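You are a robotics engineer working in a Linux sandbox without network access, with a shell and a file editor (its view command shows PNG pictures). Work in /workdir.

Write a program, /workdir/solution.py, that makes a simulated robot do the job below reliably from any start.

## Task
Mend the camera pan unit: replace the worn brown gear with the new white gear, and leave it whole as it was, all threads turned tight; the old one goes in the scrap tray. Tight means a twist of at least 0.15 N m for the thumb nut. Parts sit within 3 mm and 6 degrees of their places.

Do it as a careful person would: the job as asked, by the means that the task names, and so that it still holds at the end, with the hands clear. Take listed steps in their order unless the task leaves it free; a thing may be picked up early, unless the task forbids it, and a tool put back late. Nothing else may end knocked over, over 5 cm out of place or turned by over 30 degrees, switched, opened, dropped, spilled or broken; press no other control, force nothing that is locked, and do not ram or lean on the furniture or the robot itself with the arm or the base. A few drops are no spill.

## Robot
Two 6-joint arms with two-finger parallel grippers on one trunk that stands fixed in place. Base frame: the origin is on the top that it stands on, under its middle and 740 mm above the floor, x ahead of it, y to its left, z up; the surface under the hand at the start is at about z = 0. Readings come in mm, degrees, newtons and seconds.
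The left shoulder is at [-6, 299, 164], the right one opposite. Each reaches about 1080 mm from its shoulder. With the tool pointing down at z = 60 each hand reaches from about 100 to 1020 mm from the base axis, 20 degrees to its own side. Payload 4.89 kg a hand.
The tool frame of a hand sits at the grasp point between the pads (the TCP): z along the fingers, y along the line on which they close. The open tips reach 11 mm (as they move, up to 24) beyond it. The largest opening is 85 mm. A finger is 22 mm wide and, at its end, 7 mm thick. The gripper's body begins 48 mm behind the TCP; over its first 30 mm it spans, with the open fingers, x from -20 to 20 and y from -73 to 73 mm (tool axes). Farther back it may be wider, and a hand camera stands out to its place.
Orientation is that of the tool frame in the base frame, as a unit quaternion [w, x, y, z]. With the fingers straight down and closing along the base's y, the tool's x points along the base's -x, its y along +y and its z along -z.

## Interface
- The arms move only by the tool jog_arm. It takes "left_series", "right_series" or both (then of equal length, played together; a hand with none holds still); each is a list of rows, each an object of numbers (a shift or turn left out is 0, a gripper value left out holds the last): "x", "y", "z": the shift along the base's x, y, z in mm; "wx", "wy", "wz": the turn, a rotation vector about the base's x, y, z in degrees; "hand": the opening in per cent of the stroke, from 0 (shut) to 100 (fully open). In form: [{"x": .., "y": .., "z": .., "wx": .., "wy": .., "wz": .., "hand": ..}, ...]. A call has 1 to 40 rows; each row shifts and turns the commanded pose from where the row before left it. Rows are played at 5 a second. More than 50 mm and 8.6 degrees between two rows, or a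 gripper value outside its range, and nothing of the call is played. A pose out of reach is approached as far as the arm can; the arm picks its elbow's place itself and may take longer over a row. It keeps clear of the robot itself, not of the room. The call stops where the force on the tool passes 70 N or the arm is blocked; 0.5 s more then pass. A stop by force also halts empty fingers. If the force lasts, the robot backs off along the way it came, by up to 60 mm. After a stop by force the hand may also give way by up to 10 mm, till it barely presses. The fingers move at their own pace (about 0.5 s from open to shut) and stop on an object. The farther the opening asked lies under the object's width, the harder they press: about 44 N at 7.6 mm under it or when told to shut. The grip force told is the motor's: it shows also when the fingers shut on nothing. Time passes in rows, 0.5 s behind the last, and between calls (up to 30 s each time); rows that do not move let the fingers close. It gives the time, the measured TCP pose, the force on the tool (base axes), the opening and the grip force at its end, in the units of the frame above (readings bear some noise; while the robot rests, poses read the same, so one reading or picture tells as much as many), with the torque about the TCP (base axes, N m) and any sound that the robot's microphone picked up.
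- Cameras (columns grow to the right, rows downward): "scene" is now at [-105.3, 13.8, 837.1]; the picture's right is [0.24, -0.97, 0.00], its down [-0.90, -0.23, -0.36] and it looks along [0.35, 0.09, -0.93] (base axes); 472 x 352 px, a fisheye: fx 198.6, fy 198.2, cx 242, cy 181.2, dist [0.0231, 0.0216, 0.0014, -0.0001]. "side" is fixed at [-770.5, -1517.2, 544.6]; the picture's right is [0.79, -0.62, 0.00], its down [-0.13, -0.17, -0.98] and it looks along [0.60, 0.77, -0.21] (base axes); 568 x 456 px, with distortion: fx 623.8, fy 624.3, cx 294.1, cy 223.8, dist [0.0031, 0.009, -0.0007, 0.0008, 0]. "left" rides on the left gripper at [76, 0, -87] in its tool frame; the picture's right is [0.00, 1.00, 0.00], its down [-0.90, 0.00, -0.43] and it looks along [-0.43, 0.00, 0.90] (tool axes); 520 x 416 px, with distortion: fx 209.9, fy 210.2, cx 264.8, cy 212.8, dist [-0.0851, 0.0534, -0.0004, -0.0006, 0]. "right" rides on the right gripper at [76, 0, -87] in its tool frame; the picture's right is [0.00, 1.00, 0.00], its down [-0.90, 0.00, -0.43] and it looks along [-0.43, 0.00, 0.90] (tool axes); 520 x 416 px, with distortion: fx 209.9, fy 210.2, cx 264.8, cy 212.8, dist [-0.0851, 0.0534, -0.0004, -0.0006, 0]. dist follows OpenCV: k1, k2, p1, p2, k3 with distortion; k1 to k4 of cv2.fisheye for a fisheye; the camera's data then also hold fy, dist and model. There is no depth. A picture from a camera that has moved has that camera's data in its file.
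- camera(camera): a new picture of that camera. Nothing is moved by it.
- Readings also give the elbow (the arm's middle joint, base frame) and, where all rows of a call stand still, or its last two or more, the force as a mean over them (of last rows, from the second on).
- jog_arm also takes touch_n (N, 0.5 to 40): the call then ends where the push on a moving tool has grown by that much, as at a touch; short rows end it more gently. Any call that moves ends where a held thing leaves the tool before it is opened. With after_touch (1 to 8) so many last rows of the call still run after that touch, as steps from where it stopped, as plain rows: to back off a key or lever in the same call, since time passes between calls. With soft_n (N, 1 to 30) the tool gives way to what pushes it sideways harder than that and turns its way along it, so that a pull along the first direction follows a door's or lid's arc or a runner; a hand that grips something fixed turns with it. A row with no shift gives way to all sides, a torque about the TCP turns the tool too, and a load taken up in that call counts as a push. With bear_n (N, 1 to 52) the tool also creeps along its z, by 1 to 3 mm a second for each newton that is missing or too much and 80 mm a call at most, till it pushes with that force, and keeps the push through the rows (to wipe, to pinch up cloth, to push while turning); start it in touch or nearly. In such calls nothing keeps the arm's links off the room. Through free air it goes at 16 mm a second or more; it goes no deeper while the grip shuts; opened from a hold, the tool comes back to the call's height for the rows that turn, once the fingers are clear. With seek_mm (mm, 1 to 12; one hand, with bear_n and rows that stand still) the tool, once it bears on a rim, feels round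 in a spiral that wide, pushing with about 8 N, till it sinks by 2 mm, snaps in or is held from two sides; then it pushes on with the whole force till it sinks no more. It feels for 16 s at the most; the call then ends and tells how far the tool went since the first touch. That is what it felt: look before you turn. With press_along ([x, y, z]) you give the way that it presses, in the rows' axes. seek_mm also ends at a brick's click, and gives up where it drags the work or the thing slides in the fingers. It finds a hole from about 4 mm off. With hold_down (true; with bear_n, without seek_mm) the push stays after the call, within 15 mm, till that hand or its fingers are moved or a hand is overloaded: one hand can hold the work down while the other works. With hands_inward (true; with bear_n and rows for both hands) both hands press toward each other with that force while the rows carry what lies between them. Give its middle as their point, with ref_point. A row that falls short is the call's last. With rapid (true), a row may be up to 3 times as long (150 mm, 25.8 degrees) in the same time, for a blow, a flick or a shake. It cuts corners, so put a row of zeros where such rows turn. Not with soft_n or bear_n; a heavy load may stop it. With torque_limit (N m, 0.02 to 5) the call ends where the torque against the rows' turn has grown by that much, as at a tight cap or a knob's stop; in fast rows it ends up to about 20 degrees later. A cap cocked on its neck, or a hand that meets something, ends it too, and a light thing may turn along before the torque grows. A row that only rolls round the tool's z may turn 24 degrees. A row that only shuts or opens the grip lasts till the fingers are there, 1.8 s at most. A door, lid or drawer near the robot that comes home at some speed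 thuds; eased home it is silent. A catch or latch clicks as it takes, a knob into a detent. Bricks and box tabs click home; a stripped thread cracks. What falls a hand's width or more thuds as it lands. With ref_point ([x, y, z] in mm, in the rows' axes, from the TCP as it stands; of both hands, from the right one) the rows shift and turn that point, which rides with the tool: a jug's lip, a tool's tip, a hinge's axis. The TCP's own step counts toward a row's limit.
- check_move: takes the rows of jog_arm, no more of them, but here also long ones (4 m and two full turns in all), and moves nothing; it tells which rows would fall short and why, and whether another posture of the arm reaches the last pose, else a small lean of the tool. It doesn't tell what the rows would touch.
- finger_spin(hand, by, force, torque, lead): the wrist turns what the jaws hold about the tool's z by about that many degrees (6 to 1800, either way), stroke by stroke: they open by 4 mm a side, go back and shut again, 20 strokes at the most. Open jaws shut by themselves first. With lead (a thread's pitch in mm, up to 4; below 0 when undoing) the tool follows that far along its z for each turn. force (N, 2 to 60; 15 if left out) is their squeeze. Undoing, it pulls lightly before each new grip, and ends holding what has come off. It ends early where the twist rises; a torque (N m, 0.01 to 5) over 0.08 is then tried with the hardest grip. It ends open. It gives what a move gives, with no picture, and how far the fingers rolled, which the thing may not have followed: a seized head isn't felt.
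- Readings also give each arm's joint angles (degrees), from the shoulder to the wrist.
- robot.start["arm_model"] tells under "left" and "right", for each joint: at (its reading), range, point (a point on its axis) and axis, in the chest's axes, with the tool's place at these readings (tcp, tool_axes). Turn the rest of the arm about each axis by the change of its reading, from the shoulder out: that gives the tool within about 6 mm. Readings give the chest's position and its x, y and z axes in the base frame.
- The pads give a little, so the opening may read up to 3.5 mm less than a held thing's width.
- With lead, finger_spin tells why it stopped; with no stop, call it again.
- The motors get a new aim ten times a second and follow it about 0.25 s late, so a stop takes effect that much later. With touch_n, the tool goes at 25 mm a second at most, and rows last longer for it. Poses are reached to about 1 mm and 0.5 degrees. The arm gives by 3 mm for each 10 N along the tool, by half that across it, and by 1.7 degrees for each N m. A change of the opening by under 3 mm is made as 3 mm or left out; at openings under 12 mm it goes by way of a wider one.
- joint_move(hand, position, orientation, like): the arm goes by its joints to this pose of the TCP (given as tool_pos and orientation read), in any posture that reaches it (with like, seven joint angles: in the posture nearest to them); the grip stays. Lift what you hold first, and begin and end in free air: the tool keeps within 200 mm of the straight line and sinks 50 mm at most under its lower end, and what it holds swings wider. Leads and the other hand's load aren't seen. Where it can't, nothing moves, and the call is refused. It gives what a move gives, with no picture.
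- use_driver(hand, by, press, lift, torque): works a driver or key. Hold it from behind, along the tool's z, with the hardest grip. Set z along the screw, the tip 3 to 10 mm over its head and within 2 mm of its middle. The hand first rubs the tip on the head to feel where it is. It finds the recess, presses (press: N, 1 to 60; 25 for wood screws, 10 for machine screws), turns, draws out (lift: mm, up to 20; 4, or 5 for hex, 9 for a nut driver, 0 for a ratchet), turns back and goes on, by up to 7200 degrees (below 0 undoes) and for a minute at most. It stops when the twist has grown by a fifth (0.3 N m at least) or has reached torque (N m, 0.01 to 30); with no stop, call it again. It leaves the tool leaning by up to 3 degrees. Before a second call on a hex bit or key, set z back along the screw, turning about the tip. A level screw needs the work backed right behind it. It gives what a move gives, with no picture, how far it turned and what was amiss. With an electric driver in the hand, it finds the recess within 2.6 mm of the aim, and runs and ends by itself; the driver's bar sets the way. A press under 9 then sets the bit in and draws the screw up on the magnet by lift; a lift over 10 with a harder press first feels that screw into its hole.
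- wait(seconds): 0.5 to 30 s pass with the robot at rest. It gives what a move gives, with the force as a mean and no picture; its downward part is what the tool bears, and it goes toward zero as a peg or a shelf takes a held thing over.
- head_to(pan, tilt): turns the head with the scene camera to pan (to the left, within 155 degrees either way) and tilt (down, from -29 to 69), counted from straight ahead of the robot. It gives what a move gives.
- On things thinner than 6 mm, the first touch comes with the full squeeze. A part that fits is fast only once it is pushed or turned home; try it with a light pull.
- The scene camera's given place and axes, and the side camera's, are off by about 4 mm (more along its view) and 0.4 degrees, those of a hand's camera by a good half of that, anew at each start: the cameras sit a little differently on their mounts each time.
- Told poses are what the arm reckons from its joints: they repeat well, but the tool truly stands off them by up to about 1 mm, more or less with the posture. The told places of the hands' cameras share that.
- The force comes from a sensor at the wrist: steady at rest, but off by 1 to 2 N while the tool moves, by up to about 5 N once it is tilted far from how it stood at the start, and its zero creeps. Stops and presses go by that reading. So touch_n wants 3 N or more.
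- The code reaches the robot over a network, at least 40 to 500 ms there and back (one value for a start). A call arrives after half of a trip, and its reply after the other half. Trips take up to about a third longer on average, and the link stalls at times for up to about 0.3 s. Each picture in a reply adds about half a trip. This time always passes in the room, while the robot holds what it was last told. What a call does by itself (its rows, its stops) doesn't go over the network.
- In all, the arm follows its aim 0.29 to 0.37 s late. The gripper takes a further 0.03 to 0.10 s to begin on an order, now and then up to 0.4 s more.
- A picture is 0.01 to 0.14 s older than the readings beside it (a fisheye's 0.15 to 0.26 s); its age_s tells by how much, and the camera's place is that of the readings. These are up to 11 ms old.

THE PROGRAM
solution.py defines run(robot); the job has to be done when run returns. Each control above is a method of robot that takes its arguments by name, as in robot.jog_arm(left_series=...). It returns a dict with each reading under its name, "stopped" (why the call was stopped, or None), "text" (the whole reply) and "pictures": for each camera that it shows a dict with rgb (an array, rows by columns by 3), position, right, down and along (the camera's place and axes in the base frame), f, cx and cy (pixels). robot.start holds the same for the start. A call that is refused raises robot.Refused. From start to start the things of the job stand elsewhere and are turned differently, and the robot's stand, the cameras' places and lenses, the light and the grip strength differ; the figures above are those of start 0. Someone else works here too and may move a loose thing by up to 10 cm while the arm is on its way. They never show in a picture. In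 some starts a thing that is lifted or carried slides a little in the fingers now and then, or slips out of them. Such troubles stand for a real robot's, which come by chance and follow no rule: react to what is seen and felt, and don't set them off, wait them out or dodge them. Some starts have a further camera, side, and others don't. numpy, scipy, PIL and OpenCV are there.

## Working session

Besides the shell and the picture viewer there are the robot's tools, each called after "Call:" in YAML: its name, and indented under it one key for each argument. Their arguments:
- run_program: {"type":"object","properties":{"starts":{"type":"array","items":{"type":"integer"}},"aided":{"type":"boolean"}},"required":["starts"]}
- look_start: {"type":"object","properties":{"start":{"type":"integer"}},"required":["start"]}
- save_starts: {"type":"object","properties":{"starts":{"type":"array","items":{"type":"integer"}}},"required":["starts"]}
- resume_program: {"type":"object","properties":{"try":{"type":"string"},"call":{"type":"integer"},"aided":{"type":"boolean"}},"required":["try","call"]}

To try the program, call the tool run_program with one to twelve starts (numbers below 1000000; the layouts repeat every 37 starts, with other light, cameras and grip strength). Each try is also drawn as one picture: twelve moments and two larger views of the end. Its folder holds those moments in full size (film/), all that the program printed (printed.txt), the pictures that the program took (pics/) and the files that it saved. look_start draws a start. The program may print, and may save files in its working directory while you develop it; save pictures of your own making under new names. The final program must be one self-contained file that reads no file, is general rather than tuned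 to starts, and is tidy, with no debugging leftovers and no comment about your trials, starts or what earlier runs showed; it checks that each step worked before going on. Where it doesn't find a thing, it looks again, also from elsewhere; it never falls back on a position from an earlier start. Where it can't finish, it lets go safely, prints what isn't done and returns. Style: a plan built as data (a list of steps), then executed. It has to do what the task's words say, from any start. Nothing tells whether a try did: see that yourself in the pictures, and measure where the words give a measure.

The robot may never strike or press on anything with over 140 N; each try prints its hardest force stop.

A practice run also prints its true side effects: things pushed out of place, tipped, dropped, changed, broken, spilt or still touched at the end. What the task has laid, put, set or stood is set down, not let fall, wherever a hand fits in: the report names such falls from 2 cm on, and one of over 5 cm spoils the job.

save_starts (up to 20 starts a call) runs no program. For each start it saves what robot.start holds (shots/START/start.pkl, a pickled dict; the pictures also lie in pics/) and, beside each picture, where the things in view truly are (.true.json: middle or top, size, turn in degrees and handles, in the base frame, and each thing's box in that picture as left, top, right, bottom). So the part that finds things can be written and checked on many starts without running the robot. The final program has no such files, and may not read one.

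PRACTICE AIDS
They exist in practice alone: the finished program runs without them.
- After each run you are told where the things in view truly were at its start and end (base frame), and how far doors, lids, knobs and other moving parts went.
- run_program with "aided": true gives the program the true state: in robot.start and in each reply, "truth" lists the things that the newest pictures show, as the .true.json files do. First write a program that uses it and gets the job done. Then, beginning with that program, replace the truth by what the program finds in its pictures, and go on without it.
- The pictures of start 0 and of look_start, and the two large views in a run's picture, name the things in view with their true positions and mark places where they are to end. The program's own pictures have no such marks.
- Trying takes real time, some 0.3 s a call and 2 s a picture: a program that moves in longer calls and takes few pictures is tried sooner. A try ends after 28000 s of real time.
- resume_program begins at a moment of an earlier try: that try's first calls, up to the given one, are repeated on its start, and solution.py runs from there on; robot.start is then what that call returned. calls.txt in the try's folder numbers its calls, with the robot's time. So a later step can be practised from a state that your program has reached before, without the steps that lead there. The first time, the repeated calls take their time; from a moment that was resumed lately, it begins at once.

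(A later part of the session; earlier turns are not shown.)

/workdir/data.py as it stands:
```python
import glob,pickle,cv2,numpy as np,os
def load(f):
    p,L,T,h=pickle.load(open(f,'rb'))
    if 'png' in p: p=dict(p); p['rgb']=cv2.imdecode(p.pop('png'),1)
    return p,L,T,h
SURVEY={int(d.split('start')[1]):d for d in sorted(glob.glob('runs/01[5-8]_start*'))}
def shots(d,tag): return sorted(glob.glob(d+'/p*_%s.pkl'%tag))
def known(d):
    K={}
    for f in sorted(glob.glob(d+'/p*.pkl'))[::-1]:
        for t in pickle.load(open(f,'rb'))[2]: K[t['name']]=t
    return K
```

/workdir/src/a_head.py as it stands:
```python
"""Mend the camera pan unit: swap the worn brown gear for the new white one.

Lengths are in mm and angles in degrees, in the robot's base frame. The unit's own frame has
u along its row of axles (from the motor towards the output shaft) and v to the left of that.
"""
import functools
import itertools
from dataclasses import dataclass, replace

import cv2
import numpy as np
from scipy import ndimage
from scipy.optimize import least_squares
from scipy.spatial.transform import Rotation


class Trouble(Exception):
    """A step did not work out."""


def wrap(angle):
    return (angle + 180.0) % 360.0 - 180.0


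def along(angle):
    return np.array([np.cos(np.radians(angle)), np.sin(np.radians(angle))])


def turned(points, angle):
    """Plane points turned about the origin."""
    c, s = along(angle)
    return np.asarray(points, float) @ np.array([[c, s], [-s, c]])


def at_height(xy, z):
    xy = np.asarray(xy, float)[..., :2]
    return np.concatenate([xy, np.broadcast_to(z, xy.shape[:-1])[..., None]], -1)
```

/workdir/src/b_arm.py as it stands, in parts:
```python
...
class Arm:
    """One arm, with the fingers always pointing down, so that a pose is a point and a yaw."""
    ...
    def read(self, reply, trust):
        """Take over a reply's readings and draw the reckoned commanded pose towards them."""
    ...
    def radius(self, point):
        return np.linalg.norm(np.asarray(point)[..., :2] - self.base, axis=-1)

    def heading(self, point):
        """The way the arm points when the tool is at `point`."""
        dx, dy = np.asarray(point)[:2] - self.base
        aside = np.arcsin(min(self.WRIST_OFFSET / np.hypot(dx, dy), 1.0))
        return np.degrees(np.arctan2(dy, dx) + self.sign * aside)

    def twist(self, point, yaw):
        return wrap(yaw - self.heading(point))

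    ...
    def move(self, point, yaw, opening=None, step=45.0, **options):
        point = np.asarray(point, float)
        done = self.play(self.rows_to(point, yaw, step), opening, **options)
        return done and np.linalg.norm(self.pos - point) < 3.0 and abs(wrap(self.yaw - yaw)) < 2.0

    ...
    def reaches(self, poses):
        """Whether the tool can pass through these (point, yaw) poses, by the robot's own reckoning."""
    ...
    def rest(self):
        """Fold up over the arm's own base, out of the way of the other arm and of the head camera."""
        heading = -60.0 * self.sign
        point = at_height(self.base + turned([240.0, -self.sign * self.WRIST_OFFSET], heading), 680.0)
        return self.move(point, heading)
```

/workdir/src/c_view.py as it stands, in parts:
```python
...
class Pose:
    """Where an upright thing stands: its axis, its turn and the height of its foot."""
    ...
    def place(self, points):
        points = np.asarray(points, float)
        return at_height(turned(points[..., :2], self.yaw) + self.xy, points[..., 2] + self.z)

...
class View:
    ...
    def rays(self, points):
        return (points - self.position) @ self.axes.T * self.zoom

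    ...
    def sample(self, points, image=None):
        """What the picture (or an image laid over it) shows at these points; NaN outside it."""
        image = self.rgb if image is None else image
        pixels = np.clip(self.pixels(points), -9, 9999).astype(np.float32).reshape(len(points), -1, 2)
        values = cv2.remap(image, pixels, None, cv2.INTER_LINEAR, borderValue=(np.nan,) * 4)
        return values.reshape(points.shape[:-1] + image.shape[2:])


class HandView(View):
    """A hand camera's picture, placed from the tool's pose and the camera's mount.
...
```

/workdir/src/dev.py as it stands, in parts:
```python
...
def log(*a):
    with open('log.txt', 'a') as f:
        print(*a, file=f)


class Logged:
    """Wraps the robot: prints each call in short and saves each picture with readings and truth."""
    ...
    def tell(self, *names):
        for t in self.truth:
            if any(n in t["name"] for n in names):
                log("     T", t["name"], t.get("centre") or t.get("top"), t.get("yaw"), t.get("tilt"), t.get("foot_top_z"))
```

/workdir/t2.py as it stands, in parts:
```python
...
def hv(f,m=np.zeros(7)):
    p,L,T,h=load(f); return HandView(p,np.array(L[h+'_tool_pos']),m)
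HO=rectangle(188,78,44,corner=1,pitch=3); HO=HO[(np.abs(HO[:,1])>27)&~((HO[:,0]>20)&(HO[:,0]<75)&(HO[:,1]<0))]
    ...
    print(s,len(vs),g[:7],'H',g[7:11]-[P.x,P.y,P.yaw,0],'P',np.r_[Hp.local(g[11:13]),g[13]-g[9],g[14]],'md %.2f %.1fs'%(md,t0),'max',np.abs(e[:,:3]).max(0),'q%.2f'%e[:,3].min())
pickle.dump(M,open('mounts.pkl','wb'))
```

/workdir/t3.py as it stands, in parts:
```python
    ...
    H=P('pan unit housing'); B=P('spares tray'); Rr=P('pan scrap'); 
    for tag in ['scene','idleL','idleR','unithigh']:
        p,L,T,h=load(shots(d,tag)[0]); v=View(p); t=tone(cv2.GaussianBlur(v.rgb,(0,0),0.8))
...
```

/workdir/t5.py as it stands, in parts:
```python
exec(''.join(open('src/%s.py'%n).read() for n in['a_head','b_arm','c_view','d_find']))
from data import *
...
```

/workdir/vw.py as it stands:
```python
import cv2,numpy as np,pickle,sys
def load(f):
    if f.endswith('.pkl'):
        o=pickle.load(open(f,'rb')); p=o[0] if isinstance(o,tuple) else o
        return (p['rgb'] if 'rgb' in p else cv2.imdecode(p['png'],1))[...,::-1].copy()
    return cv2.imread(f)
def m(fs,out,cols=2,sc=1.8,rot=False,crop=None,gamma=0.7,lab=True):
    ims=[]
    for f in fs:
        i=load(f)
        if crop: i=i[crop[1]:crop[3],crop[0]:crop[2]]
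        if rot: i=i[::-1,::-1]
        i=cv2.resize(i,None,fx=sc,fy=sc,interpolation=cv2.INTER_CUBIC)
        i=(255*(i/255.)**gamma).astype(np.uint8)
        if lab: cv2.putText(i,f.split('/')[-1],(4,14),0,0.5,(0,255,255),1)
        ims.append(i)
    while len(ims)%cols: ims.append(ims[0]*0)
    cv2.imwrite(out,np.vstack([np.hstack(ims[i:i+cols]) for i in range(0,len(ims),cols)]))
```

View /workdir/v/a.png

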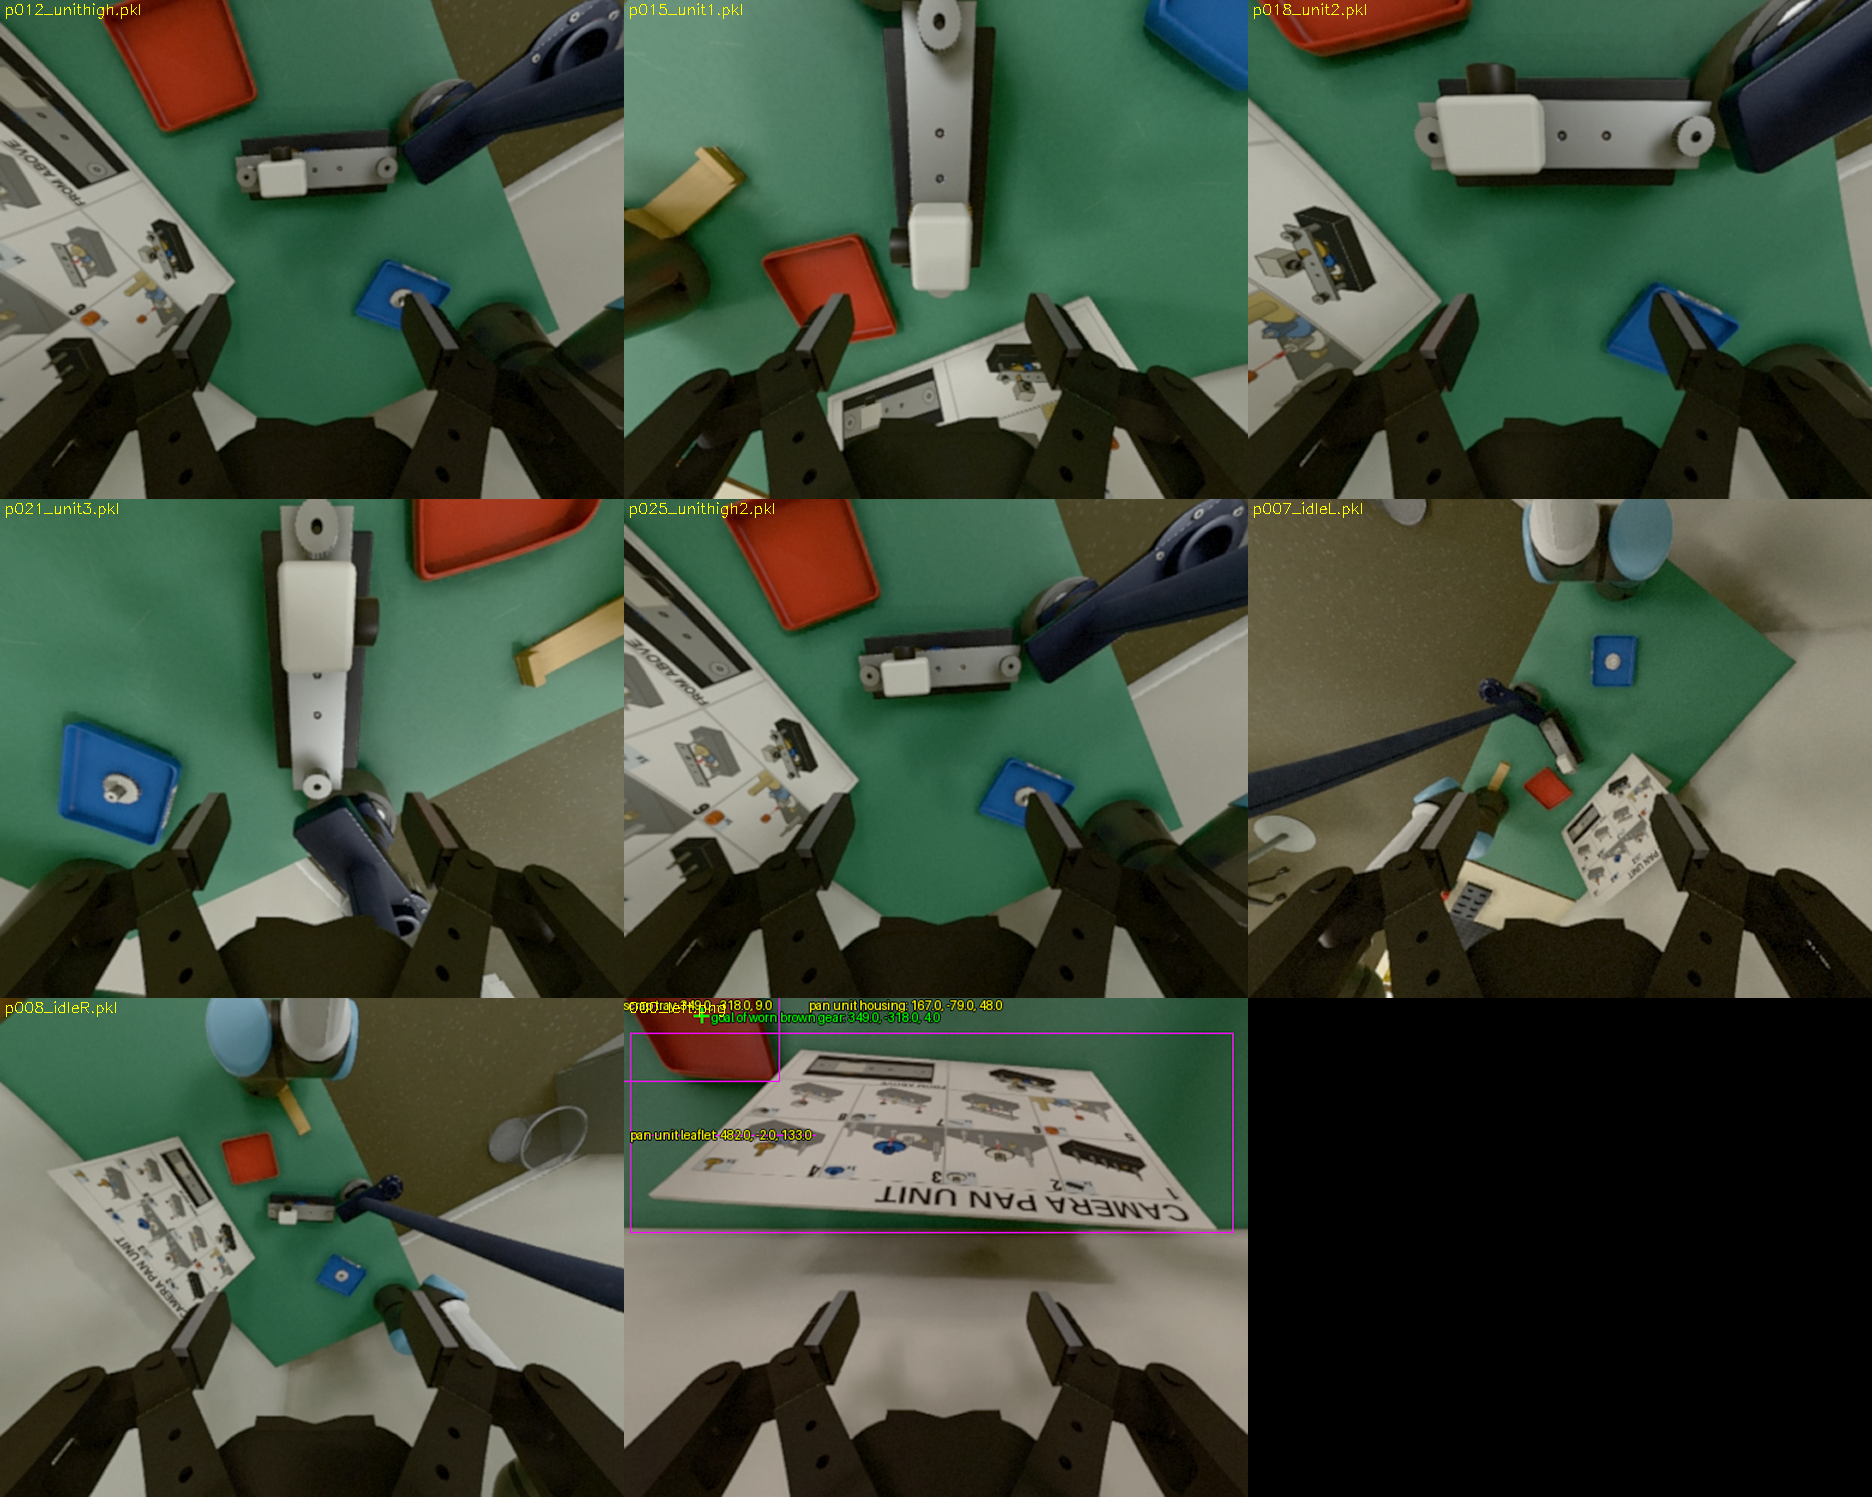

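```bash
cd /workdir && cat > t6.py <<'E'
exec(''.join(open('src/%s.py'%n).read() for n in['a_head','b_arm','c_view','d_find']))
from data import *
M=pickle.load(open('mounts.pkl','rb'))
def hv(f,m=np.zeros(7)):
    p,L,T,h=load(f); return HandView(p,np.array(L[h+'_tool_pos']),m)
# side elevation: project pictures on the vertical plane y=0
ims=[]
for s in (14,5,20):
    d=SURVEY[s]
    for f in shots(d,'unit?')+shots(d,'unithigh'):
        v=hv(f,M[s])
        if abs(v.position[1])>60 and len(ims)<6:
            X,Z=np.meshgrid(np.arange(-200,200,0.7),np.arange(330,-20,-0.7))
            P=np.stack([X,0*X,Z],-1); im=np.nan_to_num(v.sample(P)); im[v.rays(P)[...,2]<20]=0
            im=(255*(im/255)**0.5).astype(np.uint8)[...,::-1].copy()
            for x in range(-200,200,50): cv2.line(im,(int((x+200)/0.7),0),(int((x+200)/0.7),999),(0,255,255) if x==0 else (90,90,90),1)
            for z in range(0,330,50): cv2.line(im,(0,int((330-z)/0.7)),(999,int((330-z)/0.7)),(90,90,90),1)
            cv2.putText(im,str(s)+str(v.position.round()),(4,14),0,0.5,(0,255,255),1)
            ims.append(im)
while len(ims)<6: ims.append(ims[0]*0)
cv2.imwrite('v/a.png',np.vstack([np.hstack(ims[:3]),np.hstack(ims[3:6])]))
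E
python3 t6.py; python3 -c "
from vw import *
m(['start0/pics/000_side.png'],'v/b.png',1,3.5,crop=(100,20,480,400))"
```

```text
(no output)
```

View /workdir/v/a.png

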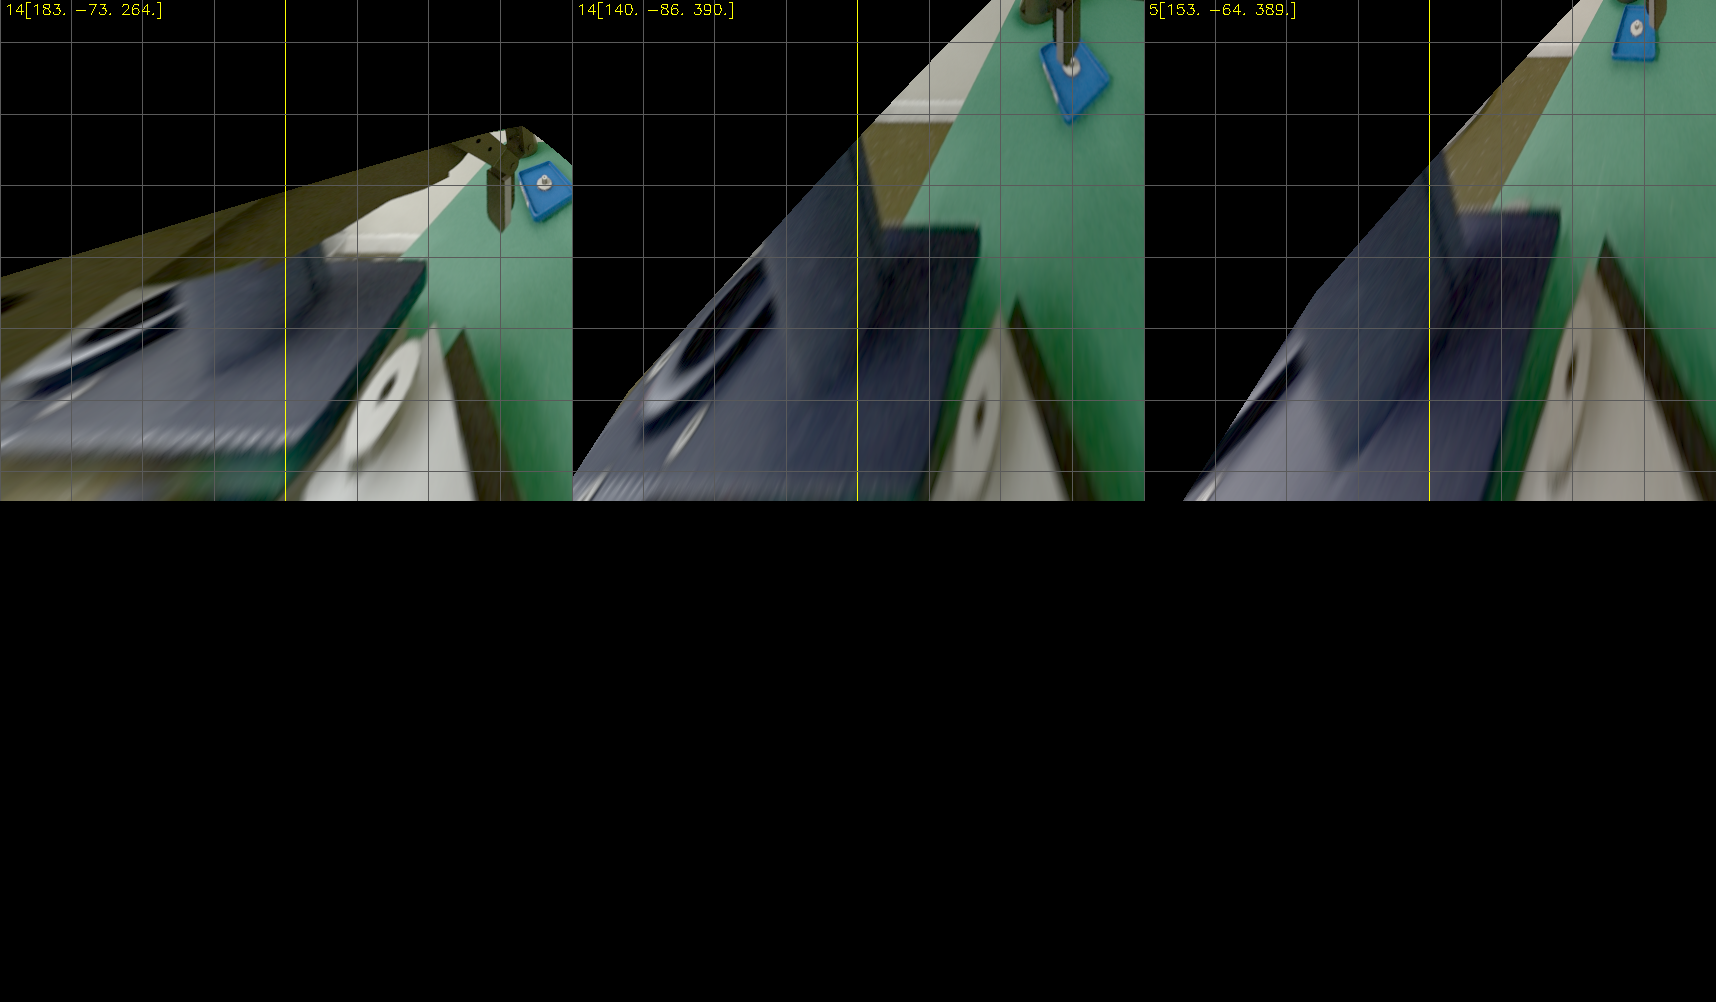

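View /workdir/v/b.png

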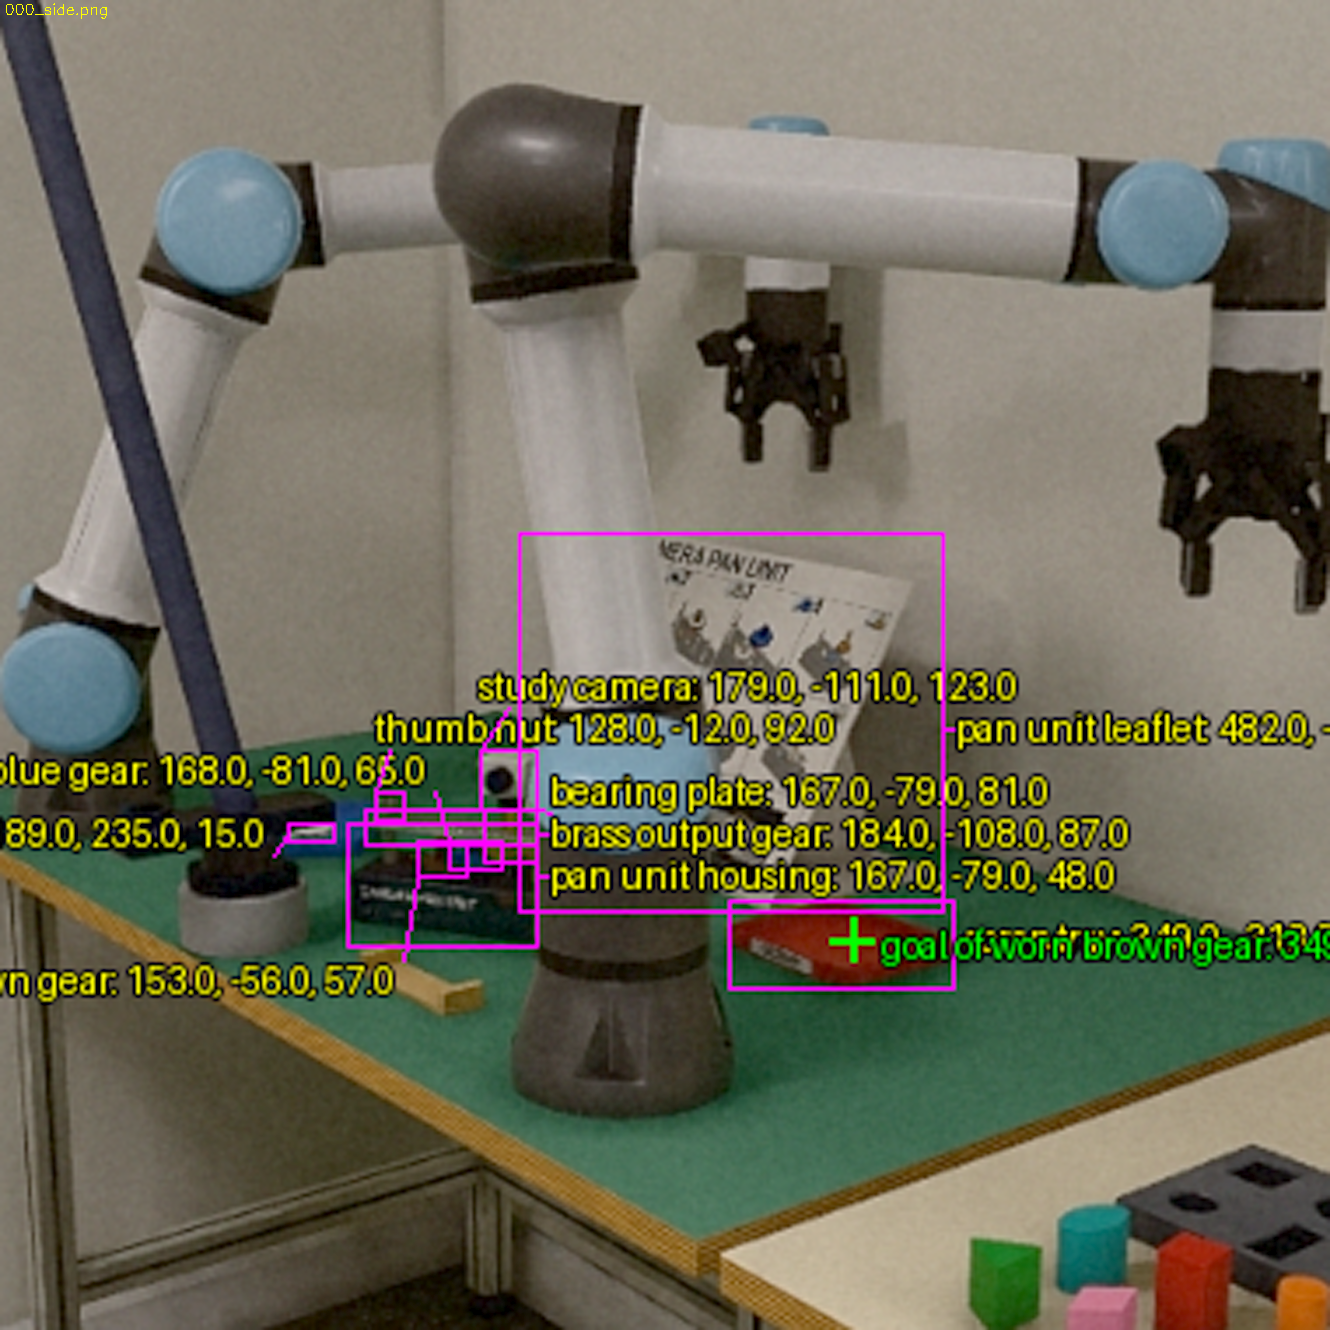

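```bash
cd /workdir && cat > src/x_spin.py <<'E'


def run(robot):
    r = Logged(robot)
    arms = {s: Arm(r, s) for s in ("left", "right")}
    def shot(cam, tag, *names):
        r.tag = tag; r.camera(camera=cam); r.tell(*names)
    for a in sorted(arms.values(), key=lambda a: a.radius(a.pos)):
        a.move(at_height(a.pos, 520), a.yaw); a.rest()
    r.head_to(pan=0, tilt=69)
    shot("scene", "scene", "housing"); shot("left", "idleL"); shot("right", "idleR")
    K = r.known
    H = Pose(*K["pan unit housing"]["centre"][:2], K["pan unit housing"]["yaw"])
    a = arms["left"]
    N = H.place([-78, 0, 112.6])
    a.move(at_height(H.xy, 400), a.heading(N)); a.move(at_height(H.xy, 200), 180, 34)
    for y in range(0, 360, 30):
        log("yaw", y, "twist", round(a.twist(N, y)), a.reaches([(at_height(N, 200), y), (N, y)]))
    a.move(at_height(N, 200), 180); shot("left", "hover", "nut")
    a.move(at_height(N, 135), 180); a.move(N, 180, step=5, touch_n=5)
    for by in (-40, -100, -150, -200, -250, -400):
        o = r.finger_spin(hand="left", by=by, lead=-1.0, torque=0.6, force=20); a.read(o, 1.0)
        log("   by", by, "twist", round(a.twist(a.pos, a.yaw)), o["left_joint angles"])
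        shot("left", "spin", "housing")
        a.move(a.pos, 180, step=5, touch_n=8)
    a.move(at_height(N, 200), 180)
E
cat src/a_head.py src/b_arm.py src/c_view.py src/d_find.py src/dev.py src/x_spin.py > solution.py
```

```text
(no output)
```

Call:
run_program:
  starts: [0,14]
  aided: true

```text
start 0: the program ran to its end; ended at 137 s after 44 calls; force stops 0; side effects: none; picture: runs/019_start0/film.png
truly, at the start (base frame, mm): pan unit housing middle [167.0, -79.0, 48.0], turned -59.0 degrees; white gear middle [189.0, 235.0, 15.0], turned -129.0 degrees; blue gear middle [168.0, -81.0, 65.0], turned -59.0 degrees; brass output gear middle [184.0, -108.0, 87.0], turned -59.0 degrees; bearing plate middle [167.0, -79.0, 81.0], turned -59.0 degrees; thumb nut middle [128.0, -12.0, 92.0], turned -59.0 degrees; study camera middle [179.0, -111.0, 123.0], turned -59.0 degrees; worn brown gear middle [153.0, -56.0, 57.0], turned -59.0 degrees; pan scrap top [349.0, -318.0, 4.0], turned -90.0 degrees; pan unit leaflet middle [482.0, -2.0, 133.0], turned -93.0 degrees; scrap tray middle [349.0, -318.0, 9.0], turned -90.0 degrees
truly, at the end (base frame, mm): pan unit housing middle [167.0, -79.0, 48.0], turned -59.0 degrees; white gear middle [189.0, 235.0, 15.0], turned -129.0 degrees; blue gear middle [168.0, -81.0, 65.0], turned -60.0 degrees; brass output gear middle [184.0, -107.0, 87.0], turned -60.0 degrees; bearing plate middle [167.0, -79.0, 81.0], turned -59.0 degrees; thumb nut middle [127.0, -12.0, 96.0], turned -4.0 degrees; study camera middle [179.0, -110.0, 123.0], turned -60.0 degrees; worn brown gear middle [153.0, -56.0, 57.0], turned -60.0 degrees; pan scrap top [349.0, -318.0, 4.0], turned -90.0 degrees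; plate rest middle [45.0, -190.0, 9.0], turned -90.0 degrees; spares tray middle [189.0, 235.0, 9.0], turned -129.0 degrees; pan unit leaflet middle [482.0, -2.0, 133.0], turned -93.0 degrees; scrap tray middle [349.0, -318.0, 9.0], turned -90.0 degrees

start 14: the program ran to its end; ended at 149 s after 44 calls; force stops 0; side effects: none; picture: runs/019_start14/film.png
truly, at the start (base frame, mm): pan unit housing middle [161.0, -58.0, 48.0], turned -33.0 degrees; white gear middle [173.0, 223.0, 15.0], turned -60.0 degrees; blue gear middle [162.0, -59.0, 65.0], turned -33.0 degrees; brass output gear middle [188.0, -76.0, 87.0], turned -33.0 degrees; bearing plate middle [161.0, -58.0, 81.0], turned -33.0 degrees; thumb nut middle [226.0, -100.0, 92.0], turned -33.0 degrees; study camera middle [185.0, -81.0, 123.0], turned -33.0 degrees; worn brown gear middle [138.0, -43.0, 57.0], turned -33.0 degrees; pan scrap top [217.0, -249.0, 4.0], turned -20.0 degrees; pan unit leaflet middle [473.0, -203.0, 133.0], turned -95.0 degrees
truly, at the end (base frame, mm): pan unit housing middle [161.0, -57.0, 48.0], turned -33.0 degrees; white gear middle [173.0, 223.0, 15.0], turned -60.0 degrees; blue gear middle [162.0, -58.0, 65.0], turned -33.0 degrees; brass output gear middle [188.0, -75.0, 87.0], turned -33.0 degrees; bearing plate middle [161.0, -57.0, 81.0], turned -33.0 degrees; thumb nut middle [95.0, -15.0, 96.0], turned 25.0 degrees; thumb nut middle [226.0, -100.0, 92.0], turned -33.0 degrees; study camera middle [185.0, -80.0, 123.0], turned -33.0 degrees; worn brown gear middle [138.0, -43.0, 57.0], turned -33.0 degrees; pan scrap top [217.0, -249.0, 4.0], turned -20.0 degrees; spares tray middle [173.0, 223.0, 9.0], turned -60.0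 degrees; scrap tray middle [217.0, -249.0, 9.0], turned -20.0 degrees; plate rest middle [45.0, -290.0, 9.0], turned -90.0 degrees; pan unit leaflet middle [473.0, -203.0, 133.0], turned -95.0 degrees
```

```bash
cd /workdir && cut -c1-330 runs/019_start0/log.txt | grep -v "picture\|  T " | tail -42;  cut -c1-330 runs/019_start14/log.txt | grep -v "picture\|  T "| tail -42
```

```text
  #1 2s jog_ r [468.3, -598.3, 520.0] yaw -0.1 F[-0.5, 0.5, -0.1] M[-0.06, -0.07, -0.05] w85.3  
  #2 7s jog_ r [62.0, -145.3, 680.7] yaw 60.0 F[0.1, 0.4, 0.5] M[-0.03, 0.02, -0.03] w85.3  
  #3 9s jog_ l [560.5, -4.8, 520.7] yaw 0.0 F[0.2, 0.6, -0.1] M[-0.07, 0.03, -0.01] w85.3  
  #4 13s jog_ l [64.3, 145.6, 680.7] yaw -59.9 F[0.0, -0.3, 0.3] M[0.05, 0.01, -0.01] w85.3  
  #9 18s jog_ l [166.9, -78.6, 400.9] yaw -63.1 F[0.2, -0.2, 0.1] M[0.03, 0.05, 0.02] w85.3  
  #10 22s jog_ l [167.3, -79.0, 200.6] yaw 179.9 F[-0.2, 0.1, -0.1] M[-0.01, -0.02, 0.01] w34.6  
yaw 0 twist 63 True
yaw 30 twist 93 True
yaw 60 twist 123 True
yaw 90 twist 153 True
yaw 120 twist -177 False
yaw 150 twist -147 True
yaw 180 twist -117 True
yaw 210 twist -87 True
yaw 240 twist -57 True
yaw 270 twist -27 True
yaw 300 twist 3 True
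yaw 330 twist 33 True
  #22 25s jog_ l [127.2, -12.0, 200.5] yaw 180.0 F[0.2, 0.2, -0.1] M[0.0, 0.03, 0.01] w34.6  
  #24 26s jog_ l [127.4, -11.5, 135.6] yaw -180.0 F[0.1, 0.0, 0.7] M[-0.01, -0.01, 0.01] w34.6  
  #25 28s jog_ l [127.2, -11.7, 112.6] yaw -180.0 F[0.1, -0.1, 0.3] M[0.03, 0.0, 0.01] w34.6 {'touch_n': 5} 
  #26 34s fing l [127.2, -12.2, 113.0] yaw -140.3 F[-0.3, 0.3, 0.2] M[-0.05, -0.03, 0.04] w32.8 {'by': -40, 'lead': -1.0, 'torque': 0.6, 'force': 20} fingers rolled: -40.0 | strokes: 1
   by -40 twist -77 [63.4, 0.2, 0.0, 126.5, 126.8, 90.2, -76.9]
  #28 36s jog_ l [127.2, -12.2, 112.7] yaw -179.8 F[-0.2, -0.2, 0.0] M[0.05, -0.02, 0.01] w32.8 {'touch_n': 8} 
  #29 44s fing l [127.8, -12.4, 113.3] yaw -79.7 F[0.0, -0.1, 0.4] M[0.03, 0.0, 0.0] w32.4 {'by': -100, 'lead': -1.0, 'torque': 0.6, 'force': 20} fingers rolled: -100.0 | strokes: 2
   by -100 twist -16 [63.2, 0.4, 0.0, 126.2, 126.3, 89.9, -16.5]
  #31 48s jog_ l [127.8, -12.5, 113.6] yaw -180.0 F[-0.4, 0.1, 0.8] M[0.0, -0.05, 0.0] w32.4 {'touch_n': 8} 
  #32 59s fing l [127.3, -11.7, 113.9] yaw -29.9 F[-0.1, -0.5, -0.4] M[0.1, -0.02, 0.0] w32.4 {'by': -150, 'lead': -1.0, 'torque': 0.6, 'force': 20} fingers rolled: -150.0 | strokes: 2
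   by -150 twist 33 [63.2, 0.0, 0.0, 126.5, 126.7, 89.8, 33.2]
  #34 65s jog_ l [127.0, -11.9, 114.0] yaw 179.7 F[-0.2, 0.4, 0.6] M[-0.05, -0.03, 0.0] w32.4 {'touch_n': 8} 
  #35 76s fing l [127.8, -11.7, 114.6] yaw 19.8 F[0.0, -0.3, -0.3] M[0.05, 0.0, -0.01] w32.4 {'by': -200, 'lead': -1.0, 'torque': 0.6, 'force': 20} fingers rolled: -200.0 | strokes: 2
   by -200 twist 83 [63.3, 0.1, 0.0, 126.2, 126.2, 90.1, 83.1]
  #37 83s jog_ l [127.5, -11.9, 114.3] yaw -179.8 F[-0.2, -0.3, 0.7] M[0.05, -0.02, -0.02] w32.4 {'touch_n': 8} 
  #38 95s fing l [127.2, -11.9, 115.2] yaw 70.0 F[0.3, -0.3, 0.6] M[0.05, 0.05, 0.0] w32.4 {'by': -250, 'lead': -1.0, 'torque': 0.6, 'force': 20} fingers rolled: -250.0 | strokes: 2
   by -250 twist 133 [63.3, 0.0, 0.0, 126.2, 126.2, 90.0, 133.3]
  #40 103s jog_ l [126.8, -12.1, 115.1] yaw 179.9 F[0.4, -0.3, -0.3] M[0.06, 0.05, -0.01] w32.4 {'touch_n': 8} 
  #41 128s fing l [127.0, -11.9, 116.2] yaw 40.1 F[0.3, 0.2, 0.1] M[-0.01, 0.06, 0.0] w32.4 {'by': -400, 'lead': -1.0, 'torque': 0.6, 'force': 20} fingers rolled: -400.0 | strokes: 3
   by -400 twist 103 [63.4, -0.2, 0.0, 126.3, 126.3, 90.1, 103.5]
  #43 136s jog_ l [126.7, -12.0, 116.1] yaw 179.8 F[0.4, 0.4, 0.0] M[-0.05, 0.05, 0.0] w32.4 {'touch_n': 8} 
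  #44 137s jog_ l [127.0, -12.0, 199.8] yaw 179.9 F[0.2, -0.1, 0.4] M[0.0, 0.02, 0.0] w32.4  
  #1 2s jog_ r [464.8, -470.8, 519.3] yaw 0.0 F[-0.2, -0.1, -0.6] M[0.02, -0.01, 0.0] w85.1  
  #2 6s jog_ r [63.6, -145.0, 679.5] yaw 59.7 F[0.4, -0.2, -0.2] M[0.03, 0.06, 0.0] w85.1  
  #3 9s jog_ l [561.3, -5.4, 520.9] yaw 0.0 F[-0.3, 0.5, -0.3] M[-0.06, -0.04, -0.01] w85.1  
  #4 13s jog_ l [63.6, 145.3, 680.9] yaw -59.9 F[0.2, 0.7, 0.7] M[-0.08, 0.03, 0.01] w85.1  
  #9 19s jog_ l [160.3, -58.1, 400.6] yaw -67.3 F[0.4, 0.8, 0.3] M[-0.13, 0.06, 0.01] w85.1  
  #10 24s jog_ l [160.1, -58.1, 200.7] yaw 179.9 F[0.0, 0.4, 0.4] M[-0.05, 0.01, 0.01] w34.5  
yaw 0 twist 67 True
yaw 30 twist 97 True
yaw 60 twist 127 True
yaw 90 twist 157 True
yaw 120 twist -173 False
yaw 150 twist -143 True
yaw 180 twist -113 True
yaw 210 twist -83 True
yaw 240 twist -53 True
yaw 270 twist -23 True
yaw 300 twist 7 True
yaw 330 twist 37 True
  #22 30s jog_ l [94.9, -15.4, 200.5] yaw -179.8 F[0.4, 0.4, 0.7] M[-0.04, 0.07, -0.01] w34.5  
  #24 32s jog_ l [95.3, -15.4, 135.2] yaw -179.9 F[-0.4, 0.6, 0.9] M[-0.1, -0.06, 0.01] w34.5  
  #25 34s jog_ l [95.4, -15.6, 112.8] yaw -179.9 F[-0.5, 0.2, 0.6] M[-0.01, -0.06, 0.03] w34.5 {'touch_n': 5} 
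  #26 40s fing l [95.5, -15.6, 113.2] yaw -140.1 F[0.0, 0.1, 0.3] M[0.0, -0.01, 0.01] w32.9 {'by': -40, 'lead': -1.0, 'torque': 0.6, 'force': 20} fingers rolled: -40.0 | strokes: 1
   by -40 twist -73 [67.5, 0.2, 0.0, 126.5, 126.7, 90.0, -72.6]
  #28 43s jog_ l [95.5, -15.6, 113.0] yaw -179.9 F[-0.1, 0.1, 0.8] M[-0.01, -0.01, 0.01] w32.9 {'touch_n': 8} 
  #29 52s fing l [95.9, -15.6, 113.3] yaw -80.0 F[-0.5, 0.5, 0.1] M[-0.08, -0.07, 0.0] w32.4 {'by': -100, 'lead': -1.0, 'torque': 0.6, 'force': 20} fingers rolled: -100.0 | strokes: 2
   by -100 twist -13 [67.5, 0.3, 0.0, 126.2, 126.3, 90.0, -12.6]
  #31 56s jog_ l [95.8, -15.1, 113.4] yaw -179.9 F[-0.1, 0.0, 0.2] M[0.0, -0.01, 0.02] w32.4 {'touch_n': 8} 
  #32 68s fing l [96.0, -15.2, 114.1] yaw -30.0 F[0.3, 0.7, -0.4] M[-0.09, 0.05, 0.0] w32.4 {'by': -150, 'lead': -1.0, 'torque': 0.6, 'force': 20} fingers rolled: -150.0 | strokes: 2
   by -150 twist 37 [67.4, 0.0, 0.0, 126.4, 126.5, 90.0, 37.4]
  #34 73s jog_ l [95.9, -15.3, 114.2] yaw -180.0 F[0.1, -0.2, -0.3] M[0.03, 0.01, 0.0] w32.4 {'touch_n': 8} 
  #35 86s fing l [96.2, -14.8, 114.8] yaw 19.8 F[0.0, -0.2, 0.6] M[0.02, -0.01, 0.0] w32.4 {'by': -200, 'lead': -1.0, 'torque': 0.6, 'force': 20} fingers rolled: -200.0 | strokes: 2
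   by -200 twist 87 [67.3, -0.1, 0.0, 126.5, 126.5, 89.9, 87.1]
  #37 92s jog_ l [96.0, -14.9, 114.8] yaw -179.8 F[0.0, 0.4, 0.4] M[-0.06, 0.0, 0.0] w32.4 {'touch_n': 8} 
  #38 106s fing l [95.9, -14.6, 115.6] yaw 70.2 F[-0.3, 0.4, 0.3] M[-0.06, -0.04, 0.01] w32.4 {'by': -250, 'lead': -1.0, 'torque': 0.6, 'force': 20} fingers rolled: -250.0 | strokes: 2
   by -250 twist 138 [67.4, -0.2, 0.0, 126.4, 126.2, 90.1, 137.6]
  #40 114s jog_ l [95.6, -14.7, 115.6] yaw 179.9 F[0.4, -0.1, 0.5] M[0.02, 0.05, 0.01] w32.9 {'touch_n': 8} 
  #41 140s fing l [96.4, -14.4, 117.0] yaw 39.6 F[0.1, 0.2, 0.6] M[-0.01, 0.03, 0.0] w32.4 {'by': -400, 'lead': -1.0, 'torque': 0.6, 'force': 20} fingers rolled: -400.0 | strokes: 3
   by -400 twist 107 [67.6, -0.3, 0.0, 126.3, 126.2, 90.4, 107.2]
  #43 147s jog_ l [96.2, -14.7, 117.1] yaw -180.0 F[-0.1, 0.4, -0.5] M[-0.06, -0.03, -0.01] w32.4 {'touch_n': 8} 
  #44 149s jog_ l [95.0, -14.6, 199.6] yaw -180.0 F[-0.2, 0.5, -1.0] M[-0.07, -0.03, 0.01] w32.4  
```

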